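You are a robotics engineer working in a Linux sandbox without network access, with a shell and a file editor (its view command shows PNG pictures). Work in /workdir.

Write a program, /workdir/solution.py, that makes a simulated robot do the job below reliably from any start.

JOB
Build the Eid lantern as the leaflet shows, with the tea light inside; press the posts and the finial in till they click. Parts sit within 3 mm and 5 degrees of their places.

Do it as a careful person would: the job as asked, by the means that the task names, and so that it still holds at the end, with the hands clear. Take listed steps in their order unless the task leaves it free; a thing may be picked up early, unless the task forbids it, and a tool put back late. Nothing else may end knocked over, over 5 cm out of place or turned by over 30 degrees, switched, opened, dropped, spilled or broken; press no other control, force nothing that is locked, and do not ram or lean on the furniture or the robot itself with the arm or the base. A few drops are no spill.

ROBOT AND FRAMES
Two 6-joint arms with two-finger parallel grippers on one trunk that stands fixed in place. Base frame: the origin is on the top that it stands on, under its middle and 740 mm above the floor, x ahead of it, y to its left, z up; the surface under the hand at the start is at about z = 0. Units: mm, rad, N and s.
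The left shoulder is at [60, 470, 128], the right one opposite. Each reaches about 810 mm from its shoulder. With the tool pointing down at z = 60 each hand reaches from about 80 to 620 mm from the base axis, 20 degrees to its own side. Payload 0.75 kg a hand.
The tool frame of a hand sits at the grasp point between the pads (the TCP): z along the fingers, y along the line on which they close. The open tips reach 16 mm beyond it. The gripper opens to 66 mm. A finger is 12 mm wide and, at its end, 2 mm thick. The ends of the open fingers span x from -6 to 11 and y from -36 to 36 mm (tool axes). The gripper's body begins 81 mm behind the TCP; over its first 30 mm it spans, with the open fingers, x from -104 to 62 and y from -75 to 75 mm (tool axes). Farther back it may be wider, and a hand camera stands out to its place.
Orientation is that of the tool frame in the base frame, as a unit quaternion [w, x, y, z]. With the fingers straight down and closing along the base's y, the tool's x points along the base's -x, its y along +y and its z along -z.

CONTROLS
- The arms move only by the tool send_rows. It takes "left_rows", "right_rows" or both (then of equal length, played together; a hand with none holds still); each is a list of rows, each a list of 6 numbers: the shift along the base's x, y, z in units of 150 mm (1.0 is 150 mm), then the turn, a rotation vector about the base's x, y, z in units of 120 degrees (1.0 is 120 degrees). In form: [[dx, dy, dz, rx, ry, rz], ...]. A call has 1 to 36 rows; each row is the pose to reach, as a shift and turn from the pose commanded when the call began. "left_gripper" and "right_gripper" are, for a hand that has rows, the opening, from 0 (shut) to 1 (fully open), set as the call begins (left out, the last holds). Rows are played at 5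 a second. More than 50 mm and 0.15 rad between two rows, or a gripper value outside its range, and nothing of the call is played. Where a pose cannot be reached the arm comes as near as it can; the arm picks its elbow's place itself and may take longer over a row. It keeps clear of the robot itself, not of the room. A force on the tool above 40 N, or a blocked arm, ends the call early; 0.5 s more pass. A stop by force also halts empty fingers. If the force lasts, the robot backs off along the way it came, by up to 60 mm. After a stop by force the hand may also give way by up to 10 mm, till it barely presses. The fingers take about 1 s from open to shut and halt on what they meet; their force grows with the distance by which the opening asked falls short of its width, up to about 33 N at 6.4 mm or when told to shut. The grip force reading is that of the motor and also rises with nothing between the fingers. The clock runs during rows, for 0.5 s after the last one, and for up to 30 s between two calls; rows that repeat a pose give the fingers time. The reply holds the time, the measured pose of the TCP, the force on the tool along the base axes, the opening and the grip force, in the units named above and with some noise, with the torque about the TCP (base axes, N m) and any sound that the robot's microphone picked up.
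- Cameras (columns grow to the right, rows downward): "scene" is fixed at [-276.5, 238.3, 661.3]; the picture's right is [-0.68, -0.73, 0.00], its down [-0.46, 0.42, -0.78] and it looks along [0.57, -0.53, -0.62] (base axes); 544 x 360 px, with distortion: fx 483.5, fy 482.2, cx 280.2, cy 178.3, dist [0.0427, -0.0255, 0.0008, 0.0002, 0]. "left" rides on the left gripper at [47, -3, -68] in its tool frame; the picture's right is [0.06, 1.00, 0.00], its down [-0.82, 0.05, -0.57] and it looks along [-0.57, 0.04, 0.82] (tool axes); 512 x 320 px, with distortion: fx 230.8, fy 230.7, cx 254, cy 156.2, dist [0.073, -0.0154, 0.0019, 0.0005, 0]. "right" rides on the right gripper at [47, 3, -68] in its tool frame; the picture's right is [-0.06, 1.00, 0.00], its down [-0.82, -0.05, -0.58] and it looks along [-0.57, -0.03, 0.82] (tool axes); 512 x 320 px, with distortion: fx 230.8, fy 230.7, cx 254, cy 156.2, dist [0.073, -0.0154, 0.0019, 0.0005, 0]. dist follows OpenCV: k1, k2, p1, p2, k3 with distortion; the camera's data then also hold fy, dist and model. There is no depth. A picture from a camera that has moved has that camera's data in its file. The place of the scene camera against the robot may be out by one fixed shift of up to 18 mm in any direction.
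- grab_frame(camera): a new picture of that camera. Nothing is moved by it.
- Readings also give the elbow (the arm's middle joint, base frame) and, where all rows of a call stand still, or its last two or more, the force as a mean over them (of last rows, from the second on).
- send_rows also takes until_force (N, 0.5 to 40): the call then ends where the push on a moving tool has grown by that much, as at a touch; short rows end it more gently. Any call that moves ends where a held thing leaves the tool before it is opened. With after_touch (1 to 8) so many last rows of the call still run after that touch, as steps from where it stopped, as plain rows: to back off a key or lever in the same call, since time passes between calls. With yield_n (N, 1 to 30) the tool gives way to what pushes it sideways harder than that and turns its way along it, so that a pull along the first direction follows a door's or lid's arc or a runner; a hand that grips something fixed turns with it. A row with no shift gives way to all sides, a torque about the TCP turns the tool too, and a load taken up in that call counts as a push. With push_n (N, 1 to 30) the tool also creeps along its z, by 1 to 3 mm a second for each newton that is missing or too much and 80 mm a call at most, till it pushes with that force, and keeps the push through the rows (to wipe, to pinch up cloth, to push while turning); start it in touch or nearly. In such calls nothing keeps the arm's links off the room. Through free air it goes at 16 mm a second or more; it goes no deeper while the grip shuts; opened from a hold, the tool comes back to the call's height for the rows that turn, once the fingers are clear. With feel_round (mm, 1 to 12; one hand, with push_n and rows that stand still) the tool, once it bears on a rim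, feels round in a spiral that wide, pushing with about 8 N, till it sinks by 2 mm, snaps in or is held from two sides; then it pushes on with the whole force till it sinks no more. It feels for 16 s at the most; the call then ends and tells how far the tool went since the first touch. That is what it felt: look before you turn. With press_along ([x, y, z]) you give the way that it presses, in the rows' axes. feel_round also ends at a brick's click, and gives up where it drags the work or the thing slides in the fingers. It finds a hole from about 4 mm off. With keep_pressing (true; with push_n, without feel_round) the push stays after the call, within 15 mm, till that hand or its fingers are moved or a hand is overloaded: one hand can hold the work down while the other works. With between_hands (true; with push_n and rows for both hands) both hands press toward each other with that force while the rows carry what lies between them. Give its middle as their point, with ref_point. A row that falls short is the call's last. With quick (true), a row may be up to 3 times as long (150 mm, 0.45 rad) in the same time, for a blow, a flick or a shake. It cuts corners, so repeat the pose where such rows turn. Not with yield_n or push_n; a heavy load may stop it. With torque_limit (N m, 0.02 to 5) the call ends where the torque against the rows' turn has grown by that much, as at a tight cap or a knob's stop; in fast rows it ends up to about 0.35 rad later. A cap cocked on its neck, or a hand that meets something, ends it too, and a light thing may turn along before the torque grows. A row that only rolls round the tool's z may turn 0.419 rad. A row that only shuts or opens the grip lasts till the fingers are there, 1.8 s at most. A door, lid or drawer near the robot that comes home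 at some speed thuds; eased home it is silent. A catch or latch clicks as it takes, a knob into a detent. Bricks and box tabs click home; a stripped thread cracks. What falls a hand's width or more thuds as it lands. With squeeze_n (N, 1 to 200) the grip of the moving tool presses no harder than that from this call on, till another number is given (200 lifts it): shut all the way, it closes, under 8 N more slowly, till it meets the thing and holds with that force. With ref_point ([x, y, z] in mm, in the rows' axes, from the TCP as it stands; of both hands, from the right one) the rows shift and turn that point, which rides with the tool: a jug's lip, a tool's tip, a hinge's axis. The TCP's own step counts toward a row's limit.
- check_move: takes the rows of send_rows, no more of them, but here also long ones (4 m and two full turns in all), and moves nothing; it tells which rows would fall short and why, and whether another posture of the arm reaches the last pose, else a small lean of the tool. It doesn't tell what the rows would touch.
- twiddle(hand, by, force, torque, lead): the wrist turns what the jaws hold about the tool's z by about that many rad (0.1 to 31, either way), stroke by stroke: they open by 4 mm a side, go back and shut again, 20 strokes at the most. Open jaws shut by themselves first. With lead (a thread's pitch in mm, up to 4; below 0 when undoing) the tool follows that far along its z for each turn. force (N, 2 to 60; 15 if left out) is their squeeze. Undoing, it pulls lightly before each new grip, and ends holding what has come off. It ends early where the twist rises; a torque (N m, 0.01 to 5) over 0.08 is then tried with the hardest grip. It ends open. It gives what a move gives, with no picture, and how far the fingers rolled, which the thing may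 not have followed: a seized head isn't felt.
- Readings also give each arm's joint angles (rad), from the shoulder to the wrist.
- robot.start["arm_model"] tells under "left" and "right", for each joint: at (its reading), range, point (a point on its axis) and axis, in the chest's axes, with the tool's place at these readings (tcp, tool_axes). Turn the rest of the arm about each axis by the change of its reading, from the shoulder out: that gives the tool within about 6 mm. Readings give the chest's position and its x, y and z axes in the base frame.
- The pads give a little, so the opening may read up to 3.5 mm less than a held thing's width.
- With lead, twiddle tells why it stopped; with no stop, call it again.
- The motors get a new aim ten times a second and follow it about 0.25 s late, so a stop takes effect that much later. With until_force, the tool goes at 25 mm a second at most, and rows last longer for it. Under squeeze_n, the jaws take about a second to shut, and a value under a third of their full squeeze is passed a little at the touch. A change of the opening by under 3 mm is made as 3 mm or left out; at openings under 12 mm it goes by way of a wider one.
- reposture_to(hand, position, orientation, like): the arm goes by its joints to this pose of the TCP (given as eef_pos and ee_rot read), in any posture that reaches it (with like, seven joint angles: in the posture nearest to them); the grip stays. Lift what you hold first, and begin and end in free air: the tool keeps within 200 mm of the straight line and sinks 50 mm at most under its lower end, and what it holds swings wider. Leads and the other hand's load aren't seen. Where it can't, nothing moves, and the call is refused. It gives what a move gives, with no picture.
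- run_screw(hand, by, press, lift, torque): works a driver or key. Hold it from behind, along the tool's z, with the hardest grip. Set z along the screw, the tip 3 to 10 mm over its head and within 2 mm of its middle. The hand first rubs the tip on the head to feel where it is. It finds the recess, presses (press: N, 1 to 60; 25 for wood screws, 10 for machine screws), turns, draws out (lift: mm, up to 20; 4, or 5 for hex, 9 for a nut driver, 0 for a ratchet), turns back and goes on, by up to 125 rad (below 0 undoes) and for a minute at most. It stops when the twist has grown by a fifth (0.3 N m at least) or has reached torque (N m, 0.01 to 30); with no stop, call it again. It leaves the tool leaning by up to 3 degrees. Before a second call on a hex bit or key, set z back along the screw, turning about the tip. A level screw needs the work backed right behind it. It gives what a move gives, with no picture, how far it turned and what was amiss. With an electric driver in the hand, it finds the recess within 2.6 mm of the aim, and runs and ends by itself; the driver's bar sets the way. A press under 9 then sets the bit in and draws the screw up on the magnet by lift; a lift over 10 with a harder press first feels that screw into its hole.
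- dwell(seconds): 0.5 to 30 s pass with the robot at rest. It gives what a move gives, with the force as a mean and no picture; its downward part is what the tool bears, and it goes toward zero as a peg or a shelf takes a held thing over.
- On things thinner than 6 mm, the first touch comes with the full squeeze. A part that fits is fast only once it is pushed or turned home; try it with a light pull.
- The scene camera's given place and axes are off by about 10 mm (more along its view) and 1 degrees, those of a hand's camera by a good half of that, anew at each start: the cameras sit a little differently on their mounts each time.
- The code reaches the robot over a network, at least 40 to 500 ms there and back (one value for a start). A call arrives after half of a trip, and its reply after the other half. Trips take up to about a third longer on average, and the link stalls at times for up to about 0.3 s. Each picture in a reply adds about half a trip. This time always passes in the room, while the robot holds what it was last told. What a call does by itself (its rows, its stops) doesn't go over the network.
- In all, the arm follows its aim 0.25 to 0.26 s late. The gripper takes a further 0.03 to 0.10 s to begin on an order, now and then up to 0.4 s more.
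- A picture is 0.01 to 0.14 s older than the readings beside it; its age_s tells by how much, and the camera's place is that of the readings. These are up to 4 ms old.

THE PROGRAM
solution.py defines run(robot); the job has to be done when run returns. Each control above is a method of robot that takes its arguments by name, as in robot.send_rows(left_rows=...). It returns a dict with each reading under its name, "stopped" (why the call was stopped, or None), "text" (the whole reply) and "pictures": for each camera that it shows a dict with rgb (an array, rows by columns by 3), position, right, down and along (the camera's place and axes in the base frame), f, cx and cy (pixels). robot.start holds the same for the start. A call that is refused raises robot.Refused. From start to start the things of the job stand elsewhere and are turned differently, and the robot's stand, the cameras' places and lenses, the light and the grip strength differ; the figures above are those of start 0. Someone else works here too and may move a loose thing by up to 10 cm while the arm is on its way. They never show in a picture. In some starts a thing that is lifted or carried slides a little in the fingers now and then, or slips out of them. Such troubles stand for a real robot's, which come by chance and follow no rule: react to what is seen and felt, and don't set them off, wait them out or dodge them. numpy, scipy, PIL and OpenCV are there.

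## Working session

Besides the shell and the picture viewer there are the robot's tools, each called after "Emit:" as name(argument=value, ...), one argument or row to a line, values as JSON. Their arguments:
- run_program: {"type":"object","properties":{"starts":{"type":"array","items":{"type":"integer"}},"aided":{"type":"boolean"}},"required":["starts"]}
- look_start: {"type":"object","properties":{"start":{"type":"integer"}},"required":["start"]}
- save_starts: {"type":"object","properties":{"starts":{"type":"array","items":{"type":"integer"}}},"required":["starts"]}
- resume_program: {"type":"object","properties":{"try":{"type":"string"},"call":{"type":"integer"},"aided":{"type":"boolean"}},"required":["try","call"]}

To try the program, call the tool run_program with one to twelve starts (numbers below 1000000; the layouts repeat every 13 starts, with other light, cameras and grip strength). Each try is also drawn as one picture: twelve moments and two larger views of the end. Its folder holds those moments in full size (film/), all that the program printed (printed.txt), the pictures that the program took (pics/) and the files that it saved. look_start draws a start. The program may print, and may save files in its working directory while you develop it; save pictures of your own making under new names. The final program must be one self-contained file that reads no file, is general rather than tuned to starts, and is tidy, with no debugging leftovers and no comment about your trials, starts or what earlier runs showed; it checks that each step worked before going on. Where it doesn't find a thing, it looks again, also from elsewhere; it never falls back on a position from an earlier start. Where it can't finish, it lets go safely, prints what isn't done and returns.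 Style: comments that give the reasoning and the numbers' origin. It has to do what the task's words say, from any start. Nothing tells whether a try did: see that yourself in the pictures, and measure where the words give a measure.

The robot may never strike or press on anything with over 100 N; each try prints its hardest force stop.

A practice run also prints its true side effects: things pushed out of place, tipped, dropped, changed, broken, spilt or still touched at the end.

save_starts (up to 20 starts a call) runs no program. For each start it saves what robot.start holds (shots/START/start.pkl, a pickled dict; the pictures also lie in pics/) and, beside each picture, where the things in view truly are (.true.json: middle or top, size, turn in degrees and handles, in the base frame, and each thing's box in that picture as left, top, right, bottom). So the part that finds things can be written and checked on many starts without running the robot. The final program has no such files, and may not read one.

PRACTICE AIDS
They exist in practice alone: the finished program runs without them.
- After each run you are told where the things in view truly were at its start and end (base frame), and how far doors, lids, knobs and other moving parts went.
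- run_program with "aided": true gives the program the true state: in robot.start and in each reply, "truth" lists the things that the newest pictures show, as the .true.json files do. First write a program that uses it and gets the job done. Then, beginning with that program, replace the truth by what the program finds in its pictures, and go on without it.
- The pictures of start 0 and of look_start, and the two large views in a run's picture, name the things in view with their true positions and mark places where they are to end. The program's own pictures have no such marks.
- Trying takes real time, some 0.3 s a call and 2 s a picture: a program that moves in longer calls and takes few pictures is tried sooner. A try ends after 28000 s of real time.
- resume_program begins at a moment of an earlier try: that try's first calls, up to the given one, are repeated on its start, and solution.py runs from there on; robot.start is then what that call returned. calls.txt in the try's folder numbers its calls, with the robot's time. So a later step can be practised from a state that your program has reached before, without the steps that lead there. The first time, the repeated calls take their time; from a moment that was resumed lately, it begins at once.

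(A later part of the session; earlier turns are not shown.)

```bash
cd /workdir && cat build.sh && cat x_room.py && cat src/g_job.py | head -520
```

```text
#!/bin/bash
# build.sh [experiment file]: with a file, a development build; without, the final program
cd /workdir
if [ -n "$1" ]; then cat src/*.py devhooks.py "$@" > solution.py; else cat src/*.py > solution.py; fi
python3 -m py_compile solution.py && wc -l solution.py
def run(robot):
    J=begin(robot)
    try:
        J.survey(); J.plan(); J.make_room(); print('finial at',J.finial.pose[:3,3].round(),'calls',J.robot.n)
    except Exception as e:
        log(traceback.format_exc()); print('FAILED',repr(e))
    J.withdraw()


# ---------------------------------------------------------------- grips and seats

class Grip:
    """How a part is taken: its width between the pads, their opening on the way to it, a function that
    lists the tool's poses for the part's pose, and whether the pads lie on flat faces. Grips are deep, since
    a part may slide down. `views` says how far aside of those poses, and above, the camera sees how it sits."""

    def __init__(self, width, opening, poses, flats=False, views=((0, 45), (0, 85))):
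        self.width, self.opening, self.poses, self.flats, self.views = width, opening, poses, flats, views


class Seat:
    """A part's pose on another thing, the turns about its z that are as good, and the height above it
    at which a near miss leaves the part."""

    def __init__(self, on, T, turns, rim):
        self.on, self.pose, self.turns, self.rim = on, T, turns, rim


def pinch(point, heading, lean=0.0):
    """The tool's pose with its fingertips at a point."""
    return shift(*point) @ aimed(heading, lean * DEG) @ shift(*-FINGERTIP)


def post_poses(T):
    return [T @ pinch((0, 0, POST_LENGTH - 25), heading, lean) for heading in QUARTERS for lean in range(0, 25, 4)]


def fallen_post_poses(places, angles, roll=0):
    """At places along it, at angles to it (0 is from its top) and rolled against its faces, with the tips
    5 mm past its axis, and without the rest of it meeting the hand."""
    grips = [pinch((0, 0, z), way + off * DEG, a) @ shift(z=5)
             for z, way, a, off in itertools.product(places, QUARTERS, angles, sorted({roll, -roll}))]
    grips = [G for G in grips if HAND.distance(apply(inv(G), POST.cloud())) > 5]
    return lambda T: [T @ G for G in grips]


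def panel_poses(T):
    """It leans in its slot, and the fingers will set it upright. The camera has to see its near lower corner,
    so the more the hand must lean for reach, the nearer to that edge it grips. Beyond 12 degrees the upper
    corner would be in the pads' shadow; then it grips in the middle, where a slide won't turn the panel."""
    T = flat(*T[:2, 3], yaw_of(T), T[2, 3])
    across = {lean: 22 - 0.7 * lean - PANEL_WIDTH / 2 if lean <= 12 else 0 for lean in range(0, 49, 4)}
    return [T @ turn(Z * a) @ pinch((x, 0, PANEL_HEIGHT - 20), 0, lean) for a in HALVES for lean, x in across.items()]


def tea_light_poses(T, headings=ALL_ROUND, leans=(0,), height=RING_HEIGHT):
    """As low on its wall as the ring will let the fingertips go."""
    return [pinch(T[:3, 3] + (height + abs(lean) / 10) * Z, heading, lean) @ shift(x=1.5)
            for heading in headings for lean in leans]


def roof_poses(T):
    return [T @ pinch((0, 0, COLLAR_TOP - 16), heading, lean) for heading in QUARTERS for lean in (0, 8, 16, 24)]


def finial_poses(T, leans=(32,), ways=(np.pi,), rolls=(0, 14, -14)):
    """High on the barrel, with the tips past its axis to a millimetre over the table. It has to be stood up
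    by a quarter turn, so the hand leans a third of that toward the peg, and the rest back over the roof."""
    x, y, z = apply(T, (0, 0, 12))
    along = flat(x, y, np.arctan2(T[1, 2], T[0, 2]), z)
    return [along @ turn(X * roll * DEG) @ pinch((0, 0, 0), way, lean) @ shift(z=6.5)
            for way in ways for lean in leans for roll in rolls]


def crescent_poses(T, yaw):
    """For the standing finial: on the crescent's solid foot, with the pads in the plane that it is to take."""
    return [pinch(apply(T, (0, 0, 20)), yaw + a, lean) for a in HALVES for lean in range(0, 45, 4)]


POST_GRIP = Grip(16, 36, post_poses, True)
TEA_LIGHT_GRIP = Grip(38, 62, tea_light_poses)
# A panel's height shows only from the side, and so do the posts under the roof.
PANEL_GRIP = Grip(2, 20, panel_poses, True, [(aside, 45) for aside in (-70, 70, -45, 45)])
ROOF_GRIP = Grip(28, 50, roof_poses, False, [(aside, 45) for aside in (125, -125, 90, -90)])
FINIAL_GRIP = Grip(18, 27, finial_poses)
# Held near its top and at 60 degrees at most, a post can be stood up with the hand clear of the table.
POST_BY_TOP = Grip(16, 30, fallen_post_poses((85, 70), range(-60, 61, 10)), True)
# For fetching them out of a tight spot, any grip will do.
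POST_ANYHOW = [Grip(16, 28, fallen_post_poses((50, 70, 30, 92, 8), range(-130, 131, 10), roll), True)
               for roll in (0, 16, 32)]
TEA_LIGHT_ANYHOW = Grip(38, 56, lambda T: tea_light_poses(T, leans=(0, 12, -12, 24, -24, 36)))
FINIAL_ANYHOW = Grip(18, 27, lambda T: finial_poses(T, range(-39, 40, 13), HALVES, range(-28, 29, 14)))


def squared(T, flats):
    """A thing's pose in the tool frame once the pads have shut on it: its axis lies between them,
    and with `flats` a pair of its faces lies against them."""
    axis = T[:3, 2]
    T = shift(*FINGERTIP) @ turn(np.cross(axis, unit(axis * (1, 0, 1)))) @ shift(*-FINGERTIP) @ T
    if flats:
        T = T @ turn(Z * wrap(np.arctan2(T[1, 1], T[1, 0]), 90 * DEG))
    return shift(y=-T[1, 3]) @ T


# ---------------------------------------------------------------- taking parts and putting them down

class Handling(Bench):
    JOSTLED = spread([1.5, 1.5, 0], [0, 0, 0.8])
    # The pads keep a part in their plane to a few tenths; within it, it may sit anyhow.
    IN_GRIP = spread([1, 0.2, 1], [0.35, 1.5, 0.35])
    CREEP = spread([0.3, 0.05, 0.5], [0.05, 0.3, 0.05])
    DROPPED = spread([1.5, 1.5, 3], [3, 3, 3])
    FAST = spread([0.1] * 3, [0.1, 0.1, 0.3])
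    earlier_clicks = 0

    def see(self, *things):
        """Learn from a new picture. Returns those of the things that it does not show."""
        picture = self.arm.look()
        if self.held:
            self.follow_slide(picture)
        missing = self.study(picture, *things)
        if not missing:
            return []
        for root in {thing.root() for thing in missing} - {self.held}:
            self.world.doubt(root, self.sweep_spread.get(root, self.DROPPED) * 0.6)
        return self.study(picture, *things)

    def reconsider(self, picture, part, poses, play):
        """A part's long edges can hide from a plain fit that it has shifted along them. So other poses are
        tried, each give or take `play`, and one is taken if it fits clearly better. Returns whether one is."""
        world, kept = self.world, part.pose
        best, cov, fit = kept, world.cov.copy(), world.fit([picture], [part])
        merit, count = fit.merits[part] + 0.03, fit.counts[part]
        for T in poses:
            world.put(part, T, play, part.on)
            fit = world.fit([picture], [part])
            if fit.merits[part] > merit and fit.counts[part] > 0.6 * count and fit.shows(part):
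                best, merit = fit.poses[part], fit.merits[part]
        part.pose, world.cov = best, cov
        return best is not kept

    def follow_slide(self, picture):
        """The held part may have slid down in the fingers."""
        part, up = self.held, self.arm.tool()[2, :3]
        self.world.doubt(part, self.CREEP)
        # A round part may also roll. One with flat faces turns only as far as its weight has a lever.
        flats = part in self.posts + self.panels
        lever = np.linalg.norm(np.cross(apply(part.pose, part.shape.corners.mean(0)) - FINGERTIP, up))
        play = spread([1.5, 0.15, 2.5], [0.3, 0.8 + lever / 5, 0.3]) if flats else spread([1.5, 0.3, 2.5], [1, 4, 2])
        lower = [shift(*-drop * up) @ squared(part.pose, flats) for drop in (1, 5, 9, 13)]
        if self.reconsider(picture, part, lower, play):
            self.world.doubt(part, self.IN_GRIP)

    def jostled(self, thing):
        """A thing may have slid a little since it was last seen, and panels may lean the other way."""
        self.world.doubt(thing, self.JOSTLED)
        for panel in self.panels:
            if panel.on is thing is self.rack:
                self.world.doubt(panel, spread([0.3, 0.5, 0], [2, 0, 0.3]))

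    def over(self, seat, height, a=0.0):
        return self.world.where(seat.on) @ seat.pose @ flat(0, 0, a, height)

    def way_to(self, part, grip, T, seat=None, ignore=(), coming=(), room=4):
        """Which of a grip's poses is best for a part at T; None if there is none. The hand is to reach the
        seat with it, and to be 12 mm clear of obstacles yet to come, as pressing drags the base that far."""
        obstacles, poses = self.obstacles([part, *ignore]), grip.poses(T)

        def suits(k):
            ends = [self.over(seat, seat.rim, a) @ inv(T) @ poses[k] for a in seat.turns] if seat else []
            return (all(self.best([poses[k]], grip.opening, cloud, 12) is not None for cloud in coming)
                    and (not seat or self.best(ends, grip.width, obstacles, 6, 30) is not None))
        # What it lies on is no obstacle, as the grips are made to stay just clear of that.
        under = (np.linalg.norm(obstacles[:, :2] - T[:2, 3], axis=1) < 6) & (obstacles[:, 2] < T[2, 3] + 5)
        standing = obstacles[obstacles[:, 2] > obstacles[under, 2].max(initial=0) + 1]
        return self.best(poses, grip.opening, standing, room, suits=suits)

    def take(self, part, grip, seat=None, ignore=()):
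        """Shut the fingers on a part, with a look from 60 and from 20 mm above."""
        arm, world, root = self.arm, self.world, part.root()
        # A part is looked for together with what it is on. But the roof hides that, and on the roof
        # the finial hardly shows from above, gold on gold.
        under = part if part is self.roof else part.on or part
        sought = (under,) if under is self.roof else (under, part)
        for _ in range(4):
            # Where room is scarce, less will do; last of all a fingertip may graze an edge.
            ways = (self.way_to(part, grip, world.where(part), seat, ignore, room=room) for room in (4, 1.5, -1))
            k = next((k for k in ways if k is not None), None)
            if k is None:
                raise Trouble(f"the hand finds no way to take the {part.name}")

            def above(height):
                return self.reachable(backed(grip.poses(world.where(part))[k], height))
            self.travel(above(60), grip.opening)
            self.jostled(root)
            for height in (20, 7):
                missing, idle = self.see(*sought), arm.force[2]
                if missing or not arm.straight(above(height)):
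                    break
            if under in missing:
                self.search(root)
                continue
            if root is not self.base:
                self.homes[part] = Seat(part.on, part.pose, HALVES, RACK_DEPTH)
            if missing:
                raise Lost(f"the {part.name} is not where it was")
            if arm.stopped == "out of reach":
                continue
            if arm.force[2] > idle + 7 or not arm.funnel(FINGERTIP, apply(above(0), FINGERTIP), 3.5):
                arm.relax()
            arm.grip(0)
            # The pads give, so the opening reads up to 3.5 mm short; on nothing they read 0.
            # A loose post may be caught by two of its edges, which are 22.6 mm apart.
            if max(grip.width - 4.5, 0.4) < arm.opening < (23 if root in self.posts else grip.width + 2):
                flats = grip.flats and arm.opening < grip.width + 2
                world.put(part, squared(inv(arm.tool()) @ world.where(part), flats), self.IN_GRIP, arm)
                self.held = part
                return
            arm.grip(grip.opening)
        raise Trouble(f"the {part.name} could not be gripped")

    def pick(self, part, grip, seat=None, ignore=()):
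        """Take a part and lift it till it is clear of everything."""
        self.take(part, grip, seat, ignore)
        T = self.world.where(part)
        around = apply(inv(T), self.obstacles())
        lift = next(h for h in range(22, 400, 10) if part.shape.distance(around - h * T[2, :3]) > 6)
        self.arm.straight(self.reachable(raised(self.arm.tool(), lift)), 10, free=False)
        if part is self.finial:
            # Its roll hardly shows before it is taken, and a fit meets the crescent only from within 10 degrees.
            rolled = [part.pose @ turn(Z * roll * DEG) for roll in range(-75, 91, 15)]
            self.reconsider(self.arm.look(), part, rolled, spread([1.5, 0.3, 2.5], [4, 4, 3]))
            self.world.doubt(part, spread([0, 0, 0], [4, 1, 2]))

    def let_go(self, T, on, opening, play):
        """Open and rise. The part is then thought to be at T on what carries it, give or take `play`."""
        if self.arm.opening < opening - 3:
            self.arm.relax()
            self.arm.grip(opening)
        self.world.put(self.held, T, play, on)
        self.held = None
        self.rise(45)
        self.jostled(self.base)

    def lay(self, T):
        """Lower the held part onto the table or the board, at T, and let go."""
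        arm, part = self.arm, self.held
        self.travel(raised(T @ inv(part.pose), 25))
        self.see(part)
        arm.straight(raised(T @ inv(part.pose), 8), 10)
        arm.funnel(part.pose[:3, 3], T[:3, 3] - 3 * Z)
        opening = arm.opening + (20 if part in self.posts else 11)
        self.let_go(T, None, opening, self.sweep_spread[part] * (1, 1, 0.1, 1, 1, 1))

    def set_down(self):
        """Lower whatever is between the fingers till something bears it, and open them."""
        arm = self.arm
        if arm.holding > 0.4:
            arm.funnel(FINGERTIP, apply(arm.tool(), FINGERTIP) * (1, 1, 0))
            arm.relax()
            arm.grip(arm.opening + 15)

    def put_back(self):
        """Return the held part to where it was taken from."""
        part, home = self.held, self.homes[self.held]
        if home.on is None:
            self.lay(home.pose)
        else:
            self.enter(home, 20, 2, 3)
            self.let_go(home.pose, home.on, self.arm.opening + 15, self.DROPPED / 2)

    def on_board(self, spot, margin):
        if not self.world.known(self.board):
            return False
        return (np.abs(apply(inv(self.board.pose), (*spot, 0))[:2]) < BOARD.corners[:, :2].max(0) - margin).all()

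    def free_spot(self, rest, grip, ignore=(), coming=()):
        """The nearest place in which to lay the held part, resting so, with ample room to take it by `grip`."""
        arm, part, obstacles = self.arm, self.held, self.obstacles()
        here, radius = self.world.where(part)[:2, 3], max(np.abs(apply(rest, part.shape.corners)[:, :2]).max(), 35) + 15
        standing = obstacles[obstacles[:, 2] > BOARD_TOP + 1]
        # If it sits rolled in the fingers, it is laid down rolled, to keep the hand off the table.
        rolls = (0, 90, -90, 180) if part in self.posts else sorted(range(-90, 91, 10), key=abs)
        rests = [rest @ turn(Z * roll * DEG) for roll in rolls]
        rest = next((T for T in rests if self.clearance(T @ inv(part.pose), obstacles[:0], load=False) > 0), rest)
        spots = [np.array([x, y]) for x in range(130, 520, 25) for y in range(-600, -80, 25)]
        spots = [spot for spot in spots if 220 < np.linalg.norm(arm.shoulder[:2] - spot) < 490]
        for room, spot in itertools.product((12, 5), sorted(spots, key=lambda p: np.linalg.norm(p - here))):
            # It has to be the bare table, or the bare board well within its edges.
            near = obstacles[np.linalg.norm(obstacles[:, :2] - spot, axis=1) < radius, 2]
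            if len(near) and not (near.max() < BOARD_TOP + 1 and self.on_board(spot, radius - 10)):
                continue
            inward = np.arctan2(*(arm.shoulder[:2] - spot)[::-1])
            lies = [flat(*spot, inward + a, near.max(initial=0)) @ rest for a in ALL_ROUND[::2]]
            hands = [T @ inv(part.pose) for T in lies]

            def roomy(k):
                return self.way_to(part, grip, lies[k], None, ignore, coming, room) is not None
            # A round part has room in all its turns or in none.
            if part.shape.repeats or roomy(0):
                k = self.best(hands, grip.opening, standing,
                              suits=lambda k: roomy(k) and self.free_route(raised(hands[k], 25)))
                if k is not None:
                    return lies[k]
        raise Trouble(f"there is no free spot for the {part.name}")

    def hover(self, seat, a, looks):
        """Bring the held part over its seat by way of some (aside, height) looks. Returns what they miss."""
        for n, (aside, height) in enumerate(looks):
            T = self.over(seat, seat.rim + height, a) @ inv(self.held.pose)
            if aside:
                views = [T @ shift(abs(aside) / 4, aside * share) for share in (1, 0.8, 0.6)]
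                self.travel(next((U for U in views if self.arm.joints_for(U) is not None), self.reachable(views[0])))
            elif n:
                self.arm.straight(T, 10)
            else:
                self.travel(T)
            if not n:
                self.jostled(seat.on.root())
            missing = self.see(seat.on, self.held)
            if missing:
                return missing
        if looks[-1][0]:
            self.travel(self.over(seat, seat.rim + 25, a) @ inv(self.held.pose))
            self.arm.straight(self.over(seat, seat.rim + 10, a) @ inv(self.held.pose), 10)
        return []

    def enter(self, seat, opening, goal, newtons, looks=((0, 22), (0, 9)), ignore=()):
        """Lower the held part to `goal` mm above its seat and press with so many newtons; with none, it has
        to get there freely. It is in once a picture shows it clearly below the rim, or the fingertips down
        on the rim; else it is tried again, also a little aside. Returns the turn that was used."""
        arm, world, part = self.arm, self.world, self.held
        low = part.shape.corners[:, 2].min()
        # How far the pictures may be out: a panel is seen edge-on, and the finial is small and round.
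        unsure = (4, 0.3) if part in self.panels else (1.2, 1.2) if part is self.finial else (0.6, 0.6)
        for aside in np.array([(0, 0), (0, 0), (0.4, 1), (-0.4, -1), (1, -0.4), (-1, 0.4), (0, 0)]) * unsure:
            ends = [self.over(seat, seat.rim, a) @ inv(part.pose) for a in seat.turns]
            k = self.best(ends, opening, self.obstacles(ignore), 2.5)
            if k is None:
                raise Trouble(f"the hand finds no way to bring the {part.name} to its place")
            missing = self.hover(seat, seat.turns[k], looks)
            if seat.on in missing:
                self.search(seat.on.root())
            if missing:
                continue
            tip = apply(part.pose, (0, 0, low))
            for height, give in ((seat.rim + 1.5, 6), (goal, 2.5)):
                freely = arm.funnel(tip, apply(self.over(seat, height + low), (*aside, 0)), 2.5, give)
            if newtons:
                arm.push(tip, newtons)
            world.doubt(part, self.IN_GRIP)
            self.jostled(seat.on.root())
            # From here the roof hides what it is put on.
            self.see(*([part] if part is self.roof else [seat.on, part]))
            height, tips = apply(inv(self.over(seat, 0)) @ arm.tool(), [part.pose[:3, 3], FINGERTIP])[:, 2]
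            if (newtons or freely) and (height < max(seat.rim - 3.5, (seat.rim + goal) / 2) or tips < seat.rim + 1.5):
                return seat.turns[k]
            arm.relax()
            arm.straight(raised(arm.tool(), max(seat.rim - height, 0) + 15), 10, free=False)
        raise Trouble(f"the {part.name} does not go into its place")

    def click(self, seat):
        """Press the held part ever harder till the microphone hears it click, and let go. Returns whether it did.
        The force is taken off slowly, since a jerk can pop the part out again."""
        arm, part = self.arm, self.held
        place = inv(self.world.where(seat.on)) @ self.world.where(part)
        for newtons in range(12, 31, 4):
            if arm.clicks <= self.earlier_clicks:
                arm.push(part.pose[:3, 3], newtons)
        arm.relax(10)
        arm.grip(36)
        clicked = arm.clicks > self.earlier_clicks
        self.let_go(seat.pose if clicked else place, seat.on, 36, self.FAST if clicked else self.DROPPED / 2)
        return clicked

    def way_to_shove(self, part):
        """The tool's pose and its step for pushing a part toward more room with the shut fingertips, or None."""
        arm, T = self.arm, self.world.where(part)
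        corners, obstacles = apply(T, part.shape.corners), self.obstacles([part])
        floor = corners[:, 2].min()
        middle = np.r_[(corners.min(0) + corners.max(0))[:2] / 2, floor + 5]
        standing = obstacles[obstacles[:, 2] > floor + 3]

        def room(p):
            """Tall things count as nearer, and so do the ends of the arm's reach and of the area."""
            away = np.linalg.norm(standing[:, :2] - p[:2], axis=1) - 0.6 * np.minimum(standing[:, 2] - floor, 120)
            return min(away.min(), 480 - np.linalg.norm((p - arm.shoulder)[:2]), *(p[:2] - self.AREA[0] - 40))
        shoves = []
        for way in (about_z(a)[:, 0] for a in ALL_ROUND):
            free = itertools.takewhile(lambda s: part.shape.distance(apply(inv(T), standing - way * s)) > -1.5,
                                       range(10, 81, 10))
            shoves += [(room(middle + way * s), s, way) for s in list(free)[-1:] if s >= 30]
        tilts = [(lean, 0) for lean in (0, 20, -20, 38, -38)] + [(0, roll) for roll in (20, -20, 42, -42)]
        hands = [aimed(a, lean * DEG, roll * DEG) @ shift(*-FINGERTIP) for a in ALL_ROUND[::2] for lean, roll in tilts]
        for _, length, way in sorted(shoves, key=lambda shove: -shove[0]):
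            behind = ((middle - corners) @ way).max() + 12
            starts = [shift(*middle - way * behind) @ hand for hand in hands]

            def suits(k):
                stops = [shift(*way * s) @ starts[k] for s in np.linspace(0, length + 12, 9)]
                return all(arm.joints_for(U) is not None and self.clearance(U, standing, 0) > 1 for U in stops)
            k = self.best(starts, 0, standing, 1, suits=suits)
            if k is not None:
                return starts[k], way * (length + 12)
        return None

    def shove(self, part):
        """Push a small part out of a place where the hand can't take it, and find it again."""
        arm, way = self.arm, self.way_to_shove(part)
        if way:
            start, step = way
            self.travel(raised(start, 35), 0)
            middle, before = part.shape.corners.mean(0), part.pose
            self.see(part)
            start = shift(*apply(part.pose, middle) - apply(before, middle)) @ start
            arm.straight(raised(start, 7))
            if not arm.funnel(FINGERTIP, apply(start, FINGERTIP), 3.5):
                # The tips have touched down, and would jam if they were dragged along.
                start = raised(arm.tool(), 3)
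                arm.relax()
                arm.straight(start, free=False)
            arm.straight(shift(*step) @ start, 10, free=False)
            self.rise(45)
        self.search(part)

    def visit(self, part, grip):
        """Whether one of a grip's views shows a part. If they miss what it stands on, too, that is sought first."""
        missing = []
        for _ in range(2):
            if part.on in missing:
                self.search(part.root())
            for aside, height in grip.views:
                views = [self.reachable(raised(T, height) @ shift(y=aside)) for T in grip.poses(self.world.where(part))]
                k = self.best(views, self.arm.opening, self.obstacles(), headroom=0)
                if k is not None:
                    self.travel(views[k])
                    missing = self.see(part.on, part)
                    if not missing:
                        return True
        return False

    def seated(self, part):
        """Whether a part was last seen down in its seat and upright. A near miss leaves it 4 mm high or more."""
        off = inv(self.seats[part].pose) @ part.pose
        near = np.linalg.norm(off[:2, 3]) < 3 and abs(off[2, 3]) < 2.5
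        return part.on is self.seats[part].on and near and tilt_of(off) < 3 * DEG

    def sits(self, part, grip):
        if not self.visit(part, grip):
            raise Lost(f"the {part.name} is not seen in its place")
        return self.seated(part)

    def recover(self, part, grip):
        """Find a lost part. Near its slot in the rack or near its seat, it may have dropped into that;
        a post may also have landed beside the hole, standing on its peg."""
        if self.held:
            # The fingers may have caught it again by a thin end, such as the tea light's flame.
            self.arm.grip(0)
            self.set_down()
        last, self.held = self.world.where(part)[:2, 3], None
        self.world.put(part, self.world.where(part), self.DROPPED)
        self.rise(45)
        for seat in (self.homes.get(part), self.seats[part]):
            if seat and seat.on and np.linalg.norm(self.over(seat, 0)[:2, 3] - last) < 40:
                self.world.put(part, seat.pose, self.DROPPED, seat.on)
                seen = self.visit(part, grip)
                if part in self.posts:
                    beside = [seat.pose @ shift(x, y, PEG_LENGTH) for x in (-9, 0, 9) for y in (-9, 0, 9)]
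                    if self.reconsider(self.arm.look(), part, beside, spread([4, 4, 1], [0.5, 0.5, 12])):
                        self.world.put(part, part.pose, self.DROPPED, seat.on)
                        seen = self.visit(part, grip)
                if seen:
                    return
        self.search(part)


# ---------------------------------------------------------------- the job

class Job(Handling):
    def __init__(self, robot):
        super().__init__(robot)
        self.to_do = self.posts + [self.tea_light] + self.panels + [self.roof, self.finial]

    def plan(self):
        """Every part's seat, in the leaflet's order.

        The hand will stand the finial up pointing square to the green panels, and its wrist can't do
        that along the line from the shoulder. So the purple panels are to face more nearly that way."""
        x, y, _ = abs(apply(inv(self.base.pose), self.arm.shoulder))
        purple = 0.0 if y > x else 90 * DEG
        self.seats = {post: Seat(self.base, socket, QUARTERS, PEG_LENGTH) for post, socket in zip(self.posts, SOCKETS)}
        self.seats[self.tea_light] = Seat(self.base, shift(z=BASE_TOP), QUARTERS, RING_HEIGHT)
        panels = sorted(self.panels, key=lambda panel: panel.shape is not PANELS["purple"])
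        for panel, side in zip(panels, purple + QUARTERS[[0, 2, 1, 3]]):
            self.seats[panel] = Seat(self.base, turn(Z * side) @ shift(y=42, z=BASE_TOP), HALVES, POST_LENGTH)
        self.seats[self.roof] = Seat(self.base, shift(z=POST_TOP - EAVE_DEPTH), QUARTERS, EAVE_DEPTH)
        self.seats[self.finial] = Seat(self.roof, flat(0, 0, purple + 90 * DEG, COLLAR_TOP), HALVES, FINIAL_PEG)

    @property
    def crescent_grip(self):
        return Grip(3, 28, lambda T: crescent_poses(T, yaw_of(self.over(self.seats[self.finial], 0))), True,
                    [(aside, 45) for aside in (95, -95, 70, -70)])

    def free(self, part):
        """Move a small part aside if the hand won't be able to take it once the earlier parts are in."""
        grip, anyhow = (FINIAL_GRIP, FINIAL_ANYHOW) if part is self.finial else (TEA_LIGHT_GRIP, TEA_LIGHT_ANYHOW)
        order = list(self.seats)
        earlier = [t for t in order[:order.index(part)] if t.root() is not self.base]
        coming = [apply(self.over(self.seats[t], 0), t.shape.cloud()) for t in earlier]
        if self.way_to(part, grip, self.world.where(part), None, earlier, coming) is None:
            self.pick(part, anyhow)
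            self.lay(self.free_spot(part.shape.rest, grip, earlier, coming))
        return True

    def stand_up(self, post):
        """Stand a fallen post on its peg. If it has to be taken in a way that won't do for that,
        it is laid down where there is room for a better grip."""
        grips = [POST_BY_TOP] + POST_ANYHOW
        T = self.world.where(post)
        self.pick(post, next((grip for grip in grips if self.way_to(post, grip, T, room=1.5) is not None), grips[-1]))
        try:
            self.lay(self.free_spot(shift(z=PEG_LENGTH), POST_GRIP))
        except Trouble:
            self.lay(self.free_spot(shift(z=8) @ turn(X * 90 * DEG) @ shift(z=-POST_LENGTH / 2), POST_BY_TOP))

    def set_post(self, post):
        seat = self.seats[post]
```

```bash
cd /workdir && sed -n 520,650p src/g_job.py; cat src/f_eyes.py
```

```text
        seat = self.seats[post]
        if tilt_of(self.world.where(post)) > 10 * DEG:
            self.stand_up(post)
            return False
        if self.seated(post):
            self.take(post, POST_GRIP)
        else:
            self.pick(post, POST_GRIP, seat)
            self.enter(seat, 36, 5, 8)
        return self.click(seat)

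    def set_tea_light(self, light):
        """Square to the base, the hand's body passes between the posts."""
        seat = self.seats[light]
        square_on = Grip(38, 52, lambda T: tea_light_poses(T, yaw_of(self.base.pose) + QUARTERS, height=9))
        if not self.seated(light):
            if light.on is self.base:
                self.pick(light, square_on, ignore=self.posts)
            else:
                self.free(light)
                self.pick(light, TEA_LIGHT_GRIP)
            # It is round, so it is counted as turned the way that the hand holds it.
            light.pose = light.pose @ turn(Z * -yaw_of(aimed(0) @ light.pose))
            self.enter(seat, 44, 0.5, 3, ignore=self.posts + [self.base])
            self.let_go(seat.pose, self.base, 45, spread([1, 1, 2], [3, 3, 0.01]))
        return self.sits(light, square_on)

    def set_panel(self, panel):
        arm, world, seat = self.arm, self.world, self.seats[panel]
        if not self.seated(panel):
            self.pick(panel, PANEL_GRIP, seat)
            a = self.enter(seat, 2, POST_LENGTH - 14, 0)
            # It goes down till it stands, or till the fingers are about to meet a post.
            posts = np.vstack([apply(world.where(post), POST.cloud()) for post in self.posts])
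            lowest = next(h for h in range(0, 200, 2)
                          if self.clearance(self.over(seat, h, a) @ inv(panel.pose), posts, load=False) > 1)
            arm.funnel(panel.pose[:3, 3], self.over(seat, lowest + 1)[:3, 3], 15, 6)
            # The grooves leave it only its height, and it ends no higher than where it is let go.
            drop = (inv(self.over(seat, 0)) @ world.where(panel))[2, 3]
            self.let_go(seat.pose, self.base, 16, spread([0.3, 0.3, np.clip(drop / 2, 0.7, 3)], [0.2] * 3))
        return self.sits(panel, PANEL_GRIP)

    def set_roof(self, roof):
        """The roof hides the lantern from the hand's camera, so that is looked at from both sides."""
        seat = self.seats[roof]
        if not self.seated(roof):
            self.pick(roof, ROOF_GRIP, seat)
            self.enter(seat, 50, 0, 4, ((110, 35), (-110, 35)))
            self.let_go(seat.pose, self.base, 44, spread([1.5, 1.5, 2.5], [2, 2, 1.5]))
        return self.sits(roof, ROOF_GRIP)

    def set_finial(self, finial):
        """The grip that stands it up holds it from the side, where the wrist gives way under a press.
        So it is only stood in its hole. Then flat pads on the crescent turn it true, and press it from above."""
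        seat = self.seats[finial]
        if finial.on is None:
            self.free(finial)
            roughly = Seat(seat.on, seat.pose, np.add.outer(HALVES, np.arange(-30, 31, 15) * DEG).ravel(), seat.rim)
            self.pick(finial, FINIAL_GRIP, roughly)
            a = self.enter(roughly, 20, 3, 3)
            self.let_go(seat.pose @ flat(0, 0, a, 1), seat.on, 36, spread([0.3, 0.3, 1], [1.5, 1.5, 4]))
        if not self.visit(finial, self.crescent_grip):
            raise Lost("the finial does not stand in its hole")
        self.take(finial, self.crescent_grip)
        return self.click(seat) and self.sits(finial, self.crescent_grip)

    def do(self, step, part, grip):
        """Repeat a step till it works. A part that is lost on the way is found again. After any other trouble
        a held part is put back, to be taken afresh, and a small one that lies badly is pushed elsewhere."""
        self.earlier_clicks, troubles, last = self.arm.clicks, 0, None
        for _ in range(16):
            try:
                if isinstance(last, Lost):
                    self.recover(part, grip)
                elif self.held:
                    self.put_back()
                elif last and part is not self.roof and part.on is None:
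                    self.shove(part)
                last = None
                if step(part):
                    return
            except Lost as loss:
                last = loss
            except Trouble as trouble:
                last, troubles = trouble, troubles + 1
                if troubles == 6:
                    raise
        raise Trouble(f"the {part.name} does not stay in its place")

    def make_room(self):
        """Where this fails, it is tried again when the part's turn has come."""
        for part, grip in ((self.tea_light, TEA_LIGHT_GRIP), (self.finial, FINIAL_GRIP)):
            with contextlib.suppress(Trouble):
                self.do(self.free, part, grip)

    def assemble(self):
        steps = {POST: (self.set_post, POST_GRIP), TEA_LIGHT: (self.set_tea_light, TEA_LIGHT_GRIP),
                 ROOF: (self.set_roof, ROOF_GRIP), FINIAL: (self.set_finial, self.crescent_grip)}
        for part in [part for part in self.seats if part in self.to_do]:
            step, grip = steps.get(part.shape, (self.set_panel, PANEL_GRIP))
            self.do(step, part, grip)
            self.to_do.remove(part)

    def withdraw(self):
        """Take the hand away. What it still holds is put back, or else set down where it is."""
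            if self.held:
                self.put_back()
        with contextlib.suppress(Trouble, Lost):
            self.set_down()
        self.held = None
        with contextlib.suppress(Trouble):
            self.rise(80)


def run(robot):
    job = Job(robot)
    try:
        job.survey()
        job.plan()
        job.make_room()
        job.assemble()
        print("The lantern is built.")
    except Exception as trouble:  # whatever it was, the hand must not be left holding or pressing
        print(f"Stopped: {trouble}. Not in place: {', '.join(part.name for part in job.to_do)}.")
    job.withdraw()


# ---------------------------------------------------------------- finding things and getting about

def spread(shifts, degrees):
    return np.r_[shifts, np.array(degrees) * DEG]


def raised(T, height):
    return shift(z=height) @ T


def backed(T, height):
    """Raised within the plane between the fingers, so that a rolled hand passes what lies between them."""
    up = Z - T[2, 1] * T[:3, 1]
    return shift(*up * height / up[2]) @ T


class Bench:
    """The right arm at the table: what it knows of the things, how it finds them, and how it gets about."""

    AREA = ((20, -680), (640, 200))
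    # (x, y, z, heading, lean): together these show the whole area from above.
    VIEWS = [(300, -400, 280, 0, -20), (150, -220, 280, 0, -20), (270, -220, 280, 0, -20),
             (380, -220, 270, 0, -15), (290, -100, 260, 60, -10)]
    MORE_VIEWS = [(220, -330, 290, 90, -15), (330, -300, 280, -90, -15), (300, -540, 270, 0, -15),
                  (200, -60, 260, 90, -5), (400, -120, 240, 30, 0)]
    MIDDLE = (280, -380, 280)
    TRUNK_RADIUS = 45
    ON_TABLE = spread([15, 15, 0.05], [0.01, 0.01, 6])

    def __init__(self, robot):
        self.robot, self.arm = robot, Arm(robot, "right")
        self.world = world = World(self.arm)
        self.base, self.rack = world.add("base", BASE), world.add("rack", RACK)
        self.posts = [world.add("post", POST) for _ in RACK_POSTS]
        self.panels = [world.add("panel", PANELS["green"]) for _ in RACK_PANELS]
        self.tea_light, self.roof = world.add("tea light", TEA_LIGHT), world.add("roof", ROOF)
        self.finial, self.board = world.add("finial", FINIAL), world.add("board", BOARD)
        # How far off a sweep may leave each of them. The small ones may be on the board or half on it.
        self.sweep_spread = {self.base: self.ON_TABLE, self.rack: self.ON_TABLE, self.board: self.ON_TABLE,
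                             self.tea_light: spread([4, 4, 5], [1.5, 1.5, 0.01]),
                             self.roof: spread([5, 5, 5], [5, 5, 5]), self.finial: spread([4, 5, 4], [1, 15, 12])}
        self.sweep_spread.update({post: spread([3, 3, 4], [3, 3, 15]) for post in self.posts})
        self.leaflet, self.base_yaw, self.held, self.homes, self.seats = np.zeros((0, 3)), 0.0, None, {}, {}
        # The robot's own trunk, and this arm's column on its foot plate.
        column = [circle(80, z) for z in range(0, 200, 20)] + [circle(100, 20, 48)]
        trunk = [circle(self.TRUNK_RADIUS, z) for z in range(0, 200, 20)]
        self.fixtures = self.body = np.vstack([np.vstack(column) + self.arm.shoulder * (1, 1, 0)] + trunk)

    # ---- finding

    def survey(self):
        arm, world = self.arm, self.world
        other = Arm(self.robot, "left")
        other.follow(other.arc_to(other.joints_for(shift(300, 420, 250) @ aimed(0))), 66)
        pictures = []
        for view in self.VIEWS:
            arm.follow(arm.arc_to(arm.joints_for(self.view_pose(*view))), 66)
            arm.wake()
            pictures.append(arm.look())
        arm.gains = table_gains([picture.rgb for picture in pictures])
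        for picture in pictures:
            picture.rgb *= arm.gains.astype(np.float32)
        arm.mount = find_mount(pictures, arm.nominal_mount)
        # Till the base has taught the arm's errors, pictures do not fit together, so each is swept alone.
        if not any(self.find(self.base, [pictures[k]]) for k in (2, 3, 1, 0, 4)):
            self.search(self.base)
        for picture in sorted(pictures, key=lambda p: np.linalg.norm(p.q - world.last_q))[1:]:
            self.study(picture, self.base)
        self.find_leaflet(pictures)
        self.find_wall(pictures)
        for post, T in zip(self.posts, RACK_POSTS):
            world.put(post, T, spread([0.3, 0.3, 0.1], [0.3, 0.3, 1]), self.rack)
        for panel, T in zip(self.panels, RACK_PANELS):
            world.put(panel, T, spread([0.5, 0.5, 0.1], [2, 0.1, 0.5]), self.rack)
        for thing in (self.rack, self.roof, self.tea_light, self.finial):
            if not self.find(thing, pictures):
                self.search(thing)
        self.find(self.board, pictures)
        self.read_colours(pictures)

    @staticmethod
    def view_pose(x, y, z, heading, lean):
        return shift(x, y, z) @ aimed(heading * DEG, lean * DEG)

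    def find_leaflet(self, pictures):
        """The leaflet is the only wide white thing. It leans back by 20 degrees from its foot, 265 mm high."""
        plan = Plan(self.world, pictures, (380, -620), (720, 200))
        white = cv2.blur((plan.colour("white", 0)[0] > 0.15).astype(np.float32), (20, 20)) > 0.45
        foot = np.array([plan.xy[row, line.argmax()] for row, line in enumerate(white) if line.sum() > 20])
        if len(foot) > 20:
            # Its straight foot is taken from the middle of the rows, where nothing stands before it.
            slope = np.median((foot[20:, 0] - foot[:-20, 0]) / (foot[20:, 1] - foot[:-20, 1]))
            x = np.median(foot[:, 0] - slope * foot[:, 1])
            ends = foot[np.abs(x + slope * foot[:, 1] - foot[:, 0]) < 20, 1]
            self.leaflet = np.array([(x + slope * y + 0.364 * z, y, z) for z in range(0, 280, 20)
                                     for y in np.arange(ends.min() - 30, ends.max() + 40, 20)]).reshape(-1, 3)

    def find_wall(self, pictures):
        """The room's wall runs along the table's right edge, some 20 mm beyond it."""
        plan = Plan(self.world, pictures, (100, -800), (400, -500))
        like, seen = plan.colour("table", 0)
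        amount = (like * seen).sum(1) / np.maximum(seen.sum(1), 1)
        edge = plan.xy[np.argmax(amount > amount.max() / 2), 0, 1]
        wall = [(x, edge - 20, z) for x in range(0, 700, 25) for z in range(0, 500, 25)]
        self.fixtures = np.vstack([self.fixtures, wall])

    def read_colours(self, pictures):
        """The two panels whose faces show the most purple against green are the purple ones."""
        face = np.array([(x, 0, z) for x in np.linspace(-33, 33, 12) for z in np.linspace(25, 92, 12)])
        purple = np.zeros(len(self.panels))
        for k, panel in enumerate(self.panels):
            seen = []
            for picture in pictures:
                to_camera = inv(self.arm.camera(picture))
                points = apply(to_camera @ self.world.where(panel), face)
                pixels = picture.project(points)
                shows = picture.inside(pixels) & (points[:, 2] > 20)
                for other in self.panels[:k] + self.panels[k + 1:]:
                    back = inv(to_camera @ self.world.where(other))
                    shows &= ~other.shape.hides(back[:3, 3], apply(back, points), 3)
                seen.append([picture.sample(pixels[None], picture.map(c))[0] @ shows for c in ("purple", "green")])
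            amounts = np.sum(seen, 0)
            purple[k] = (amounts[0] + 1) / (amounts.sum() + 2)
        for rank, k in enumerate(np.argsort(-purple)):
            colour = "purple" if rank < 2 else "green"
            self.panels[k].name, self.panels[k].shape = colour + " panel", PANELS[colour]

    def within_bounds(self, plan):
        """The cells of a plan that are clear of the robot's trunk, and before the leaflet with its drawings."""
        allowed = np.linalg.norm(plan.xy, axis=2) > self.TRUNK_RADIUS + 10
        if len(self.leaflet):
            foot = self.leaflet[self.leaflet[:, 2] == 0]
            allowed &= plan.xy[..., 0] < np.interp(plan.xy[..., 1], foot[:, 1], foot[:, 0], np.inf, np.inf)
        return allowed

    def close_ups(self, point):
        """Up to four pictures of a point from different sides, 230 mm off, with it just beyond the fingertips."""
        heading, pictures = np.arctan2(*(point - self.arm.shoulder)[1::-1]), []
        for lean, roll in ((-20, 0), (-5, 28), (15, 0), (-5, -28), (20, -25), (20, 25), (35, 0), (40, 25), (40, -25)):
            T = shift(*point) @ aimed(heading, lean * DEG, roll * DEG) @ shift(32, 0, -148)
            if len(pictures) < 4 and self.clearance(T, self.obstacles(), 66) > 15:
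                with contextlib.suppress(Trouble):
                    self.travel(T, 66)
                    pictures.append(self.arm.look())
        return pictures

    def find_post(self, post, pictures):
        """A fallen post may lean on anything. So a streak of gold in the last picture that no known thing
        explains is looked at from several sides. Its edges then tell its roll, and at which end its peg is."""
        world, post.pose, post.on = self.world, None, None
        golden = [t for t in world.things if world.known(t) and t not in (self.base, self.rack, self.board)]
        plan = Plan(world, pictures[-1:], *self.AREA, golden)
        allowed = self.within_bounds(plan)
        score, place = plan.sweep(POST, 0, allowed, 1)[0]
        # A post in full view scores 0.7, and what is not seen 0.3.
        if score < 0.45:
            return False
        pictures = self.close_ups(place[:3, 3] + 25 * Z)
        middle = Plan(world, pictures, *self.AREA, golden).bar(allowed) if len(pictures) > 1 else None
        return middle is not None and self.fit_post(post, pictures, middle)

    def fit_post(self, post, pictures, middle):
        """Fit a post whose middle is roughly known: first in every roll, then with its peg at either end."""
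        world, play = self.world, self.sweep_spread[post]

        def fit_from(T, share):
            world.put(post, T, play * share)
            return world.fit(pictures, [post], 8)

        def peg(fit):
            return sum((marks.choose(fit.items[i][2], 1)[1] - 0.15)[marks.points[:, 2] < -0.5].sum()
                       for i, marks in fit.marks.items())
        fits = [fit_from(middle @ flat(0, 0, roll * DEG, -POST_LENGTH / 2), 1) for roll in range(0, 90, 18)]
        fits += [fit_from(fit.poses[post], 1) for fit in fits]
        T = max(fits, key=lambda fit: fit.merits[post]).poses[post]
        ends = [T, T @ shift(z=POST_LENGTH) @ turn(X * np.pi)]
        fit = fit_from(max(ends, key=lambda U: peg(fit_from(U, 0.4))), 0.4)
        if fit.shows(post):
            world.keep(fit)
        else:
            post.pose = None
        return fit.shows(post)

    def find(self, thing, pictures, on_top=False):
        """Sweep the pictures for a loose thing's colours, and try the best places by its edges.
        It is sought on the table and the board, or with `on_top` on the rack, the base and the like."""
        world, thing.pose, thing.on = self.world, None, None
        plan = Plan(world, pictures, *self.AREA, [self.held] if self.held else [])
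        allowed = self.within_bounds(plan)
        for other in (self.base, self.rack) + (() if thing is self.board else (self.roof, self.tea_light)):
            if other.on is None and world.known(other) and not on_top:
                own = (plan.xy - other.pose[:2, 3]) @ other.pose[:2, :2]
                allowed &= (np.abs(own) > other.shape.corners[:, :2].max(0) + 3).any(2)
        floor = BASE_TOP if on_top else 0 if self.sweep_spread[thing] is self.ON_TABLE else BOARD_TOP / 2
        # Under its roof, the base is found by way of that.
        mark, on_thing = (self.roof, self.roof.pose) if self.roof.on is thing else (thing, np.eye(4))
        # The tea light's edges have a merit of 0.3 to 0.7, and a white corner of the leaflet up to 0.25.
        least_merit = 0.28 if thing is self.tea_light else 0
        for score, place in plan.sweep(mark.shape, floor + on_thing[2, 3], allowed):
            # A big thing may be mostly hidden. The finial scores 0.6, and wood, being nearly gold, 0.15.
            if score < (0.3 if thing is self.finial else 0.1):
                break
            tries = []
            for rest in [mark.shape.rest] + mark.shape.mixups:
                T = place @ rest @ inv(on_thing)
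                if thing is self.base:
                    # Of the square's four turns, the one nearest to the last keeps what is built on it in place.
                    T = T @ turn(Z * 90 * DEG * np.round(wrap(self.base_yaw - yaw_of(T)) / (90 * DEG)))
                world.put(thing, T, self.sweep_spread[thing])
                fits = [world.fit([picture], self.with_load(thing), 10) for picture in pictures]
                fits = [fit for fit in fits if fit.shows(mark) and fit.merits[mark] > least_merit]
                # From afar they look much alike, so a mix-up has to fit better by a tenth.
                merit = sum(f.shares[mark] - 0.1 * bool(tries) for f in fits)
                tries.append((merit, T, sorted(fits, key=lambda f: -f.shares[mark] * f.counts[mark])))
            _, thing.pose, fits = max(tries, key=lambda t: t[0])
            if fits:
                world.keep(fits[0])
                for fit in fits[1:3]:
                    self.study(fit.picture, thing)
                return True
        thing.pose = None
        return False

    def search(self, thing):
        """Look for a loose thing: a small one first from here, then any from high up, beginning over and
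        round where it was."""
        if thing not in self.sweep_spread:
            raise Gone(f"the {thing.name} has fallen, and the hand can take it only standing")
        views = self.VIEWS + self.MORE_VIEWS
        if thing.pose is not None:
            x, y = self.world.where(thing)[:2, 3]
            heading = np.arctan2(y - self.arm.shoulder[1], x - self.arm.shoulder[0]) / DEG
            views = sorted(views, key=lambda v: np.hypot(v[0] + 30 - x, v[1] - y))
            # The robot's own trunk is in the way of views nearer than 100 mm.
            views[2:2] = [(max(x + dx, 100), y + dy, 250, heading, -10) for dx, dy, _ in circle(120, 0, 6)]
        if self.base.pose is not None:
            self.base_yaw = yaw_of(self.base.pose)

        def found_in(pictures):
            if thing in self.posts:
                return self.find_post(thing, pictures)
            # On top of other things only the white tea light is unmistakable; the rest is sought there last.
            return self.find(thing, pictures) or (thing is self.tea_light and self.find(thing, pictures, True))
        if thing in (self.tea_light, self.roof, self.finial) and found_in([self.arm.look()]):
            return
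        self.rise(240 - self.arm.tool()[2, 3])
        thing.pose, thing.on = None, None
        pictures = []
        for T in (self.reachable(self.view_pose(*view)) for view in views):
            with contextlib.suppress(Trouble):
                if self.clearance(T, self.obstacles(), 66) > 0:
                    self.travel(T, None if self.held else 66)
                    pictures.append(self.arm.look())
                    if found_in(pictures[-2:]):
                        return
        if not (thing in (self.roof, self.finial) and any(self.find(thing, [p], True) for p in pictures)):
            raise Gone(f"the {thing.name} is nowhere to be seen")

    def with_load(self, *things):
        """These things with all that stands on them or that they stand on."""
        return [t for t in self.world.things if t.root() in [thing.root() for thing in things]]

    def study(self, picture, *needed):
        """Learn from a picture about the needed things. Returns those of them that it does not show. Two
        things that stand on one vouch for it, and one of them does if it is merely out of sight."""
        wanted = self.with_load(*needed)
        while wanted:
            fit = self.world.fit([picture], wanted)
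            wrong = [t for t in wanted if fit.counts[t] >= 12 and not fit.shows(t)]
            if not wrong:
                self.world.keep(fit)
                shown = [t for t in wanted if fit.shows(t)]
                vouched = [t for t in needed if sum(s.on is t for s in shown) >= (1 if t in wanted else 2)]
                return [t for t in needed if t not in shown + vouched]
            wanted.remove(min(wrong, key=fit.shares.get))
        return list(needed)

    # ---- getting about

    def obstacles(self, ignore=()):
        things = [t for t in self.world.things if self.world.known(t) and t is not self.held and t not in ignore]
        return np.vstack([self.leaflet, self.fixtures] + [apply(self.world.where(t), t.shape.cloud()) for t in things])

    def clearance(self, T, obstacles, opening=None, load=True):
        """The room between the obstacles and the hand at T, with its fingers and what it holds."""
        opening = self.arm.opening if opening is None else opening
        parts = [(HAND, np.eye(4))] + [(finger, shift(y=side * opening / 2)) for side, finger in FINGERS]
        if self.held and load:
            parts.append((self.held.shape, self.held.pose))
        near = apply(inv(T), obstacles[np.linalg.norm(obstacles - T[:3, 3], axis=1) < 300])
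        if apply(T, HAND.corners)[:, 2].min() < BOARD_TOP + 4:
            return -99
        over_table = apply(T @ parts[-1][1], parts[-1][0].corners)[:, 2].min() if self.held and load else 99
        return min(over_table, *(shape.distance(apply(inv(U), near)) for shape, U in parts))

    def near_body(self, poses):
        """The robot keeps up to 35 mm more room to its own body than this model does, so there it is asked."""
        return any(self.clearance(T, self.body, 66, False) < 35 for T in poses)

    def may_go_down(self, T, margin):
        """Whether the robot would bring the hand down to T, even if that were `margin` mm nearer to its body."""
        arm, poses = self.arm, [raised(T, h) for h in (60, 60, 30, 0)]
        if not self.near_body(poses):
            return True
        inward = unit(min((arm.shoulder - T[:3, 3], -T[:3, 3]), key=lambda v: np.hypot(*v[:2])) * (1, 1, 0))
        stops = [arm.joints_for(self.reachable(shift(*inward * s) @ U)) for s, U in zip([-80] + [margin] * 3, poses)]
        stops = [q for q in stops if q is not None]
        # The way there is no part of the question; it only leads the joints round, 80 mm farther out.
        return not (stops and arm.balks([*np.linspace(arm.q, stops[0], 9)[1:], *stops[1:]], 8))

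    def reachable(self, T):
        """T, leant away from the shoulder as little as the arm needs, about the foot of what it holds."""
        pivot = (T @ self.held.pose if self.held else T)[:3, 3]
        axis = unit(np.cross(pivot - self.arm.shoulder, Z))
        for lean in np.arange(0, 46, 3) * DEG:
            leant = shift(*pivot) @ turn(axis * lean) @ shift(*-pivot) @ T
            if self.arm.joints_for(raised(leant, 5)) is not None:
                return leant
        return T

    def rise(self, height):
        """Straight up by so much, or by as much of it as the arm can."""
        for h in np.arange(height, 0, -10):
            path = self.arm.line_to(self.reachable(raised(self.arm.tool(), h)))
            if path:
                self.arm.follow(path)
                self.arm.wake()
                return

    def route(self, T, level, speed):
        """The joints along a way to T: straight up to a height, over in an arc, and straight down."""
        arm = self.arm
        up, down = (self.reachable(raised(U, level - U[2, 3])) if level > U[2, 3] + 10 else None
                    for U in (arm.tool(), T))
        path = [arm.q] if up is None else arm.line_to(up, speed * 0.7)
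        over = None if path is None else arm.joints_for(T if down is None else down, path[-1])
        if over is None:
            return None
        last = [] if down is None else arm.line_to(T, speed * 0.7, over)
        return None if last is None else path[up is None:] + arm.arc_to(over, speed, path[-1]) + last

    def free_route(self, T, opening=None):
        """The lowest route to T that passes 15 mm clear of everything, or as clear as its ends are.
        Failing that, a tighter and slower one, or None."""
        arm = self.arm
        obstacles, here = self.obstacles(), arm.tool()
        width = max(arm.opening, opening or 0)
        ends = min(self.clearance(U, obstacles, width) for U in (here, T))
        for room, speed in ((min(15, ends - 2.5), 45), (min(8, ends - 4), 20), (min(3, ends - 4), 12)):
            for level in np.arange(min(here[2, 3], T[2, 3]), 380, 25):
                path = self.route(T, level, 10)
                if path and all(self.clearance(arm.tool(q), obstacles, width) > room for q in path):
                    if not (self.near_body(map(arm.tool, path)) and arm.balks(path[::-1 - len(path) // 36][::-1])):
                        return self.route(T, level, speed)
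        return None

    def travel(self, T, opening=None, detour=True):
        path = self.free_route(T, opening)
        if path is None and detour and self.arm.joints_for(T) is not None:
            # Near the wall or the leaflet the hand has no room to turn; high over the middle it has.
            self.travel(self.reachable(pose(self.arm.tool()[:3, :3], self.MIDDLE)), None, False)
            path = self.free_route(T, opening)
        if path is None:
            raise Trouble(f"there is no free way to {T[:3, 3].round()}")
        if not self.arm.follow(path, opening):
            raise Trouble(f"the arm was stopped on its way ({self.arm.stopped})")

    def best(self, poses, opening, obstacles, room=4, headroom=25, suits=None):
        """Which of some tool poses is the most upright and least twisted one that has room, can be
        reached, also from above, is rolled by under 45 degrees and `suits` what is to follow; else None."""
        costs = {}
        for k, T in enumerate(poses):
            q = self.arm.joints_for(T)
            above = None if q is None else self.arm.joints_for(raised(T, headroom))
            if above is not None and abs(T[2, 1]) < 0.7:
                costs[k] = 3 * (np.pi - tilt_of(T)) + 0.25 * abs(q[3]) + 0.25 * abs(q[5]) + 2 * (abs(q[4]) < 0.5)
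        for k in sorted(costs, key=costs.get):
            if all(self.clearance(raised(poses[k], h), obstacles, opening, False) > room for h in (0, 20, 40, 60)):
                if (suits is None or suits(k)) and self.may_go_down(poses[k], min(room + 3, 6)):
                    return k
        return None
```

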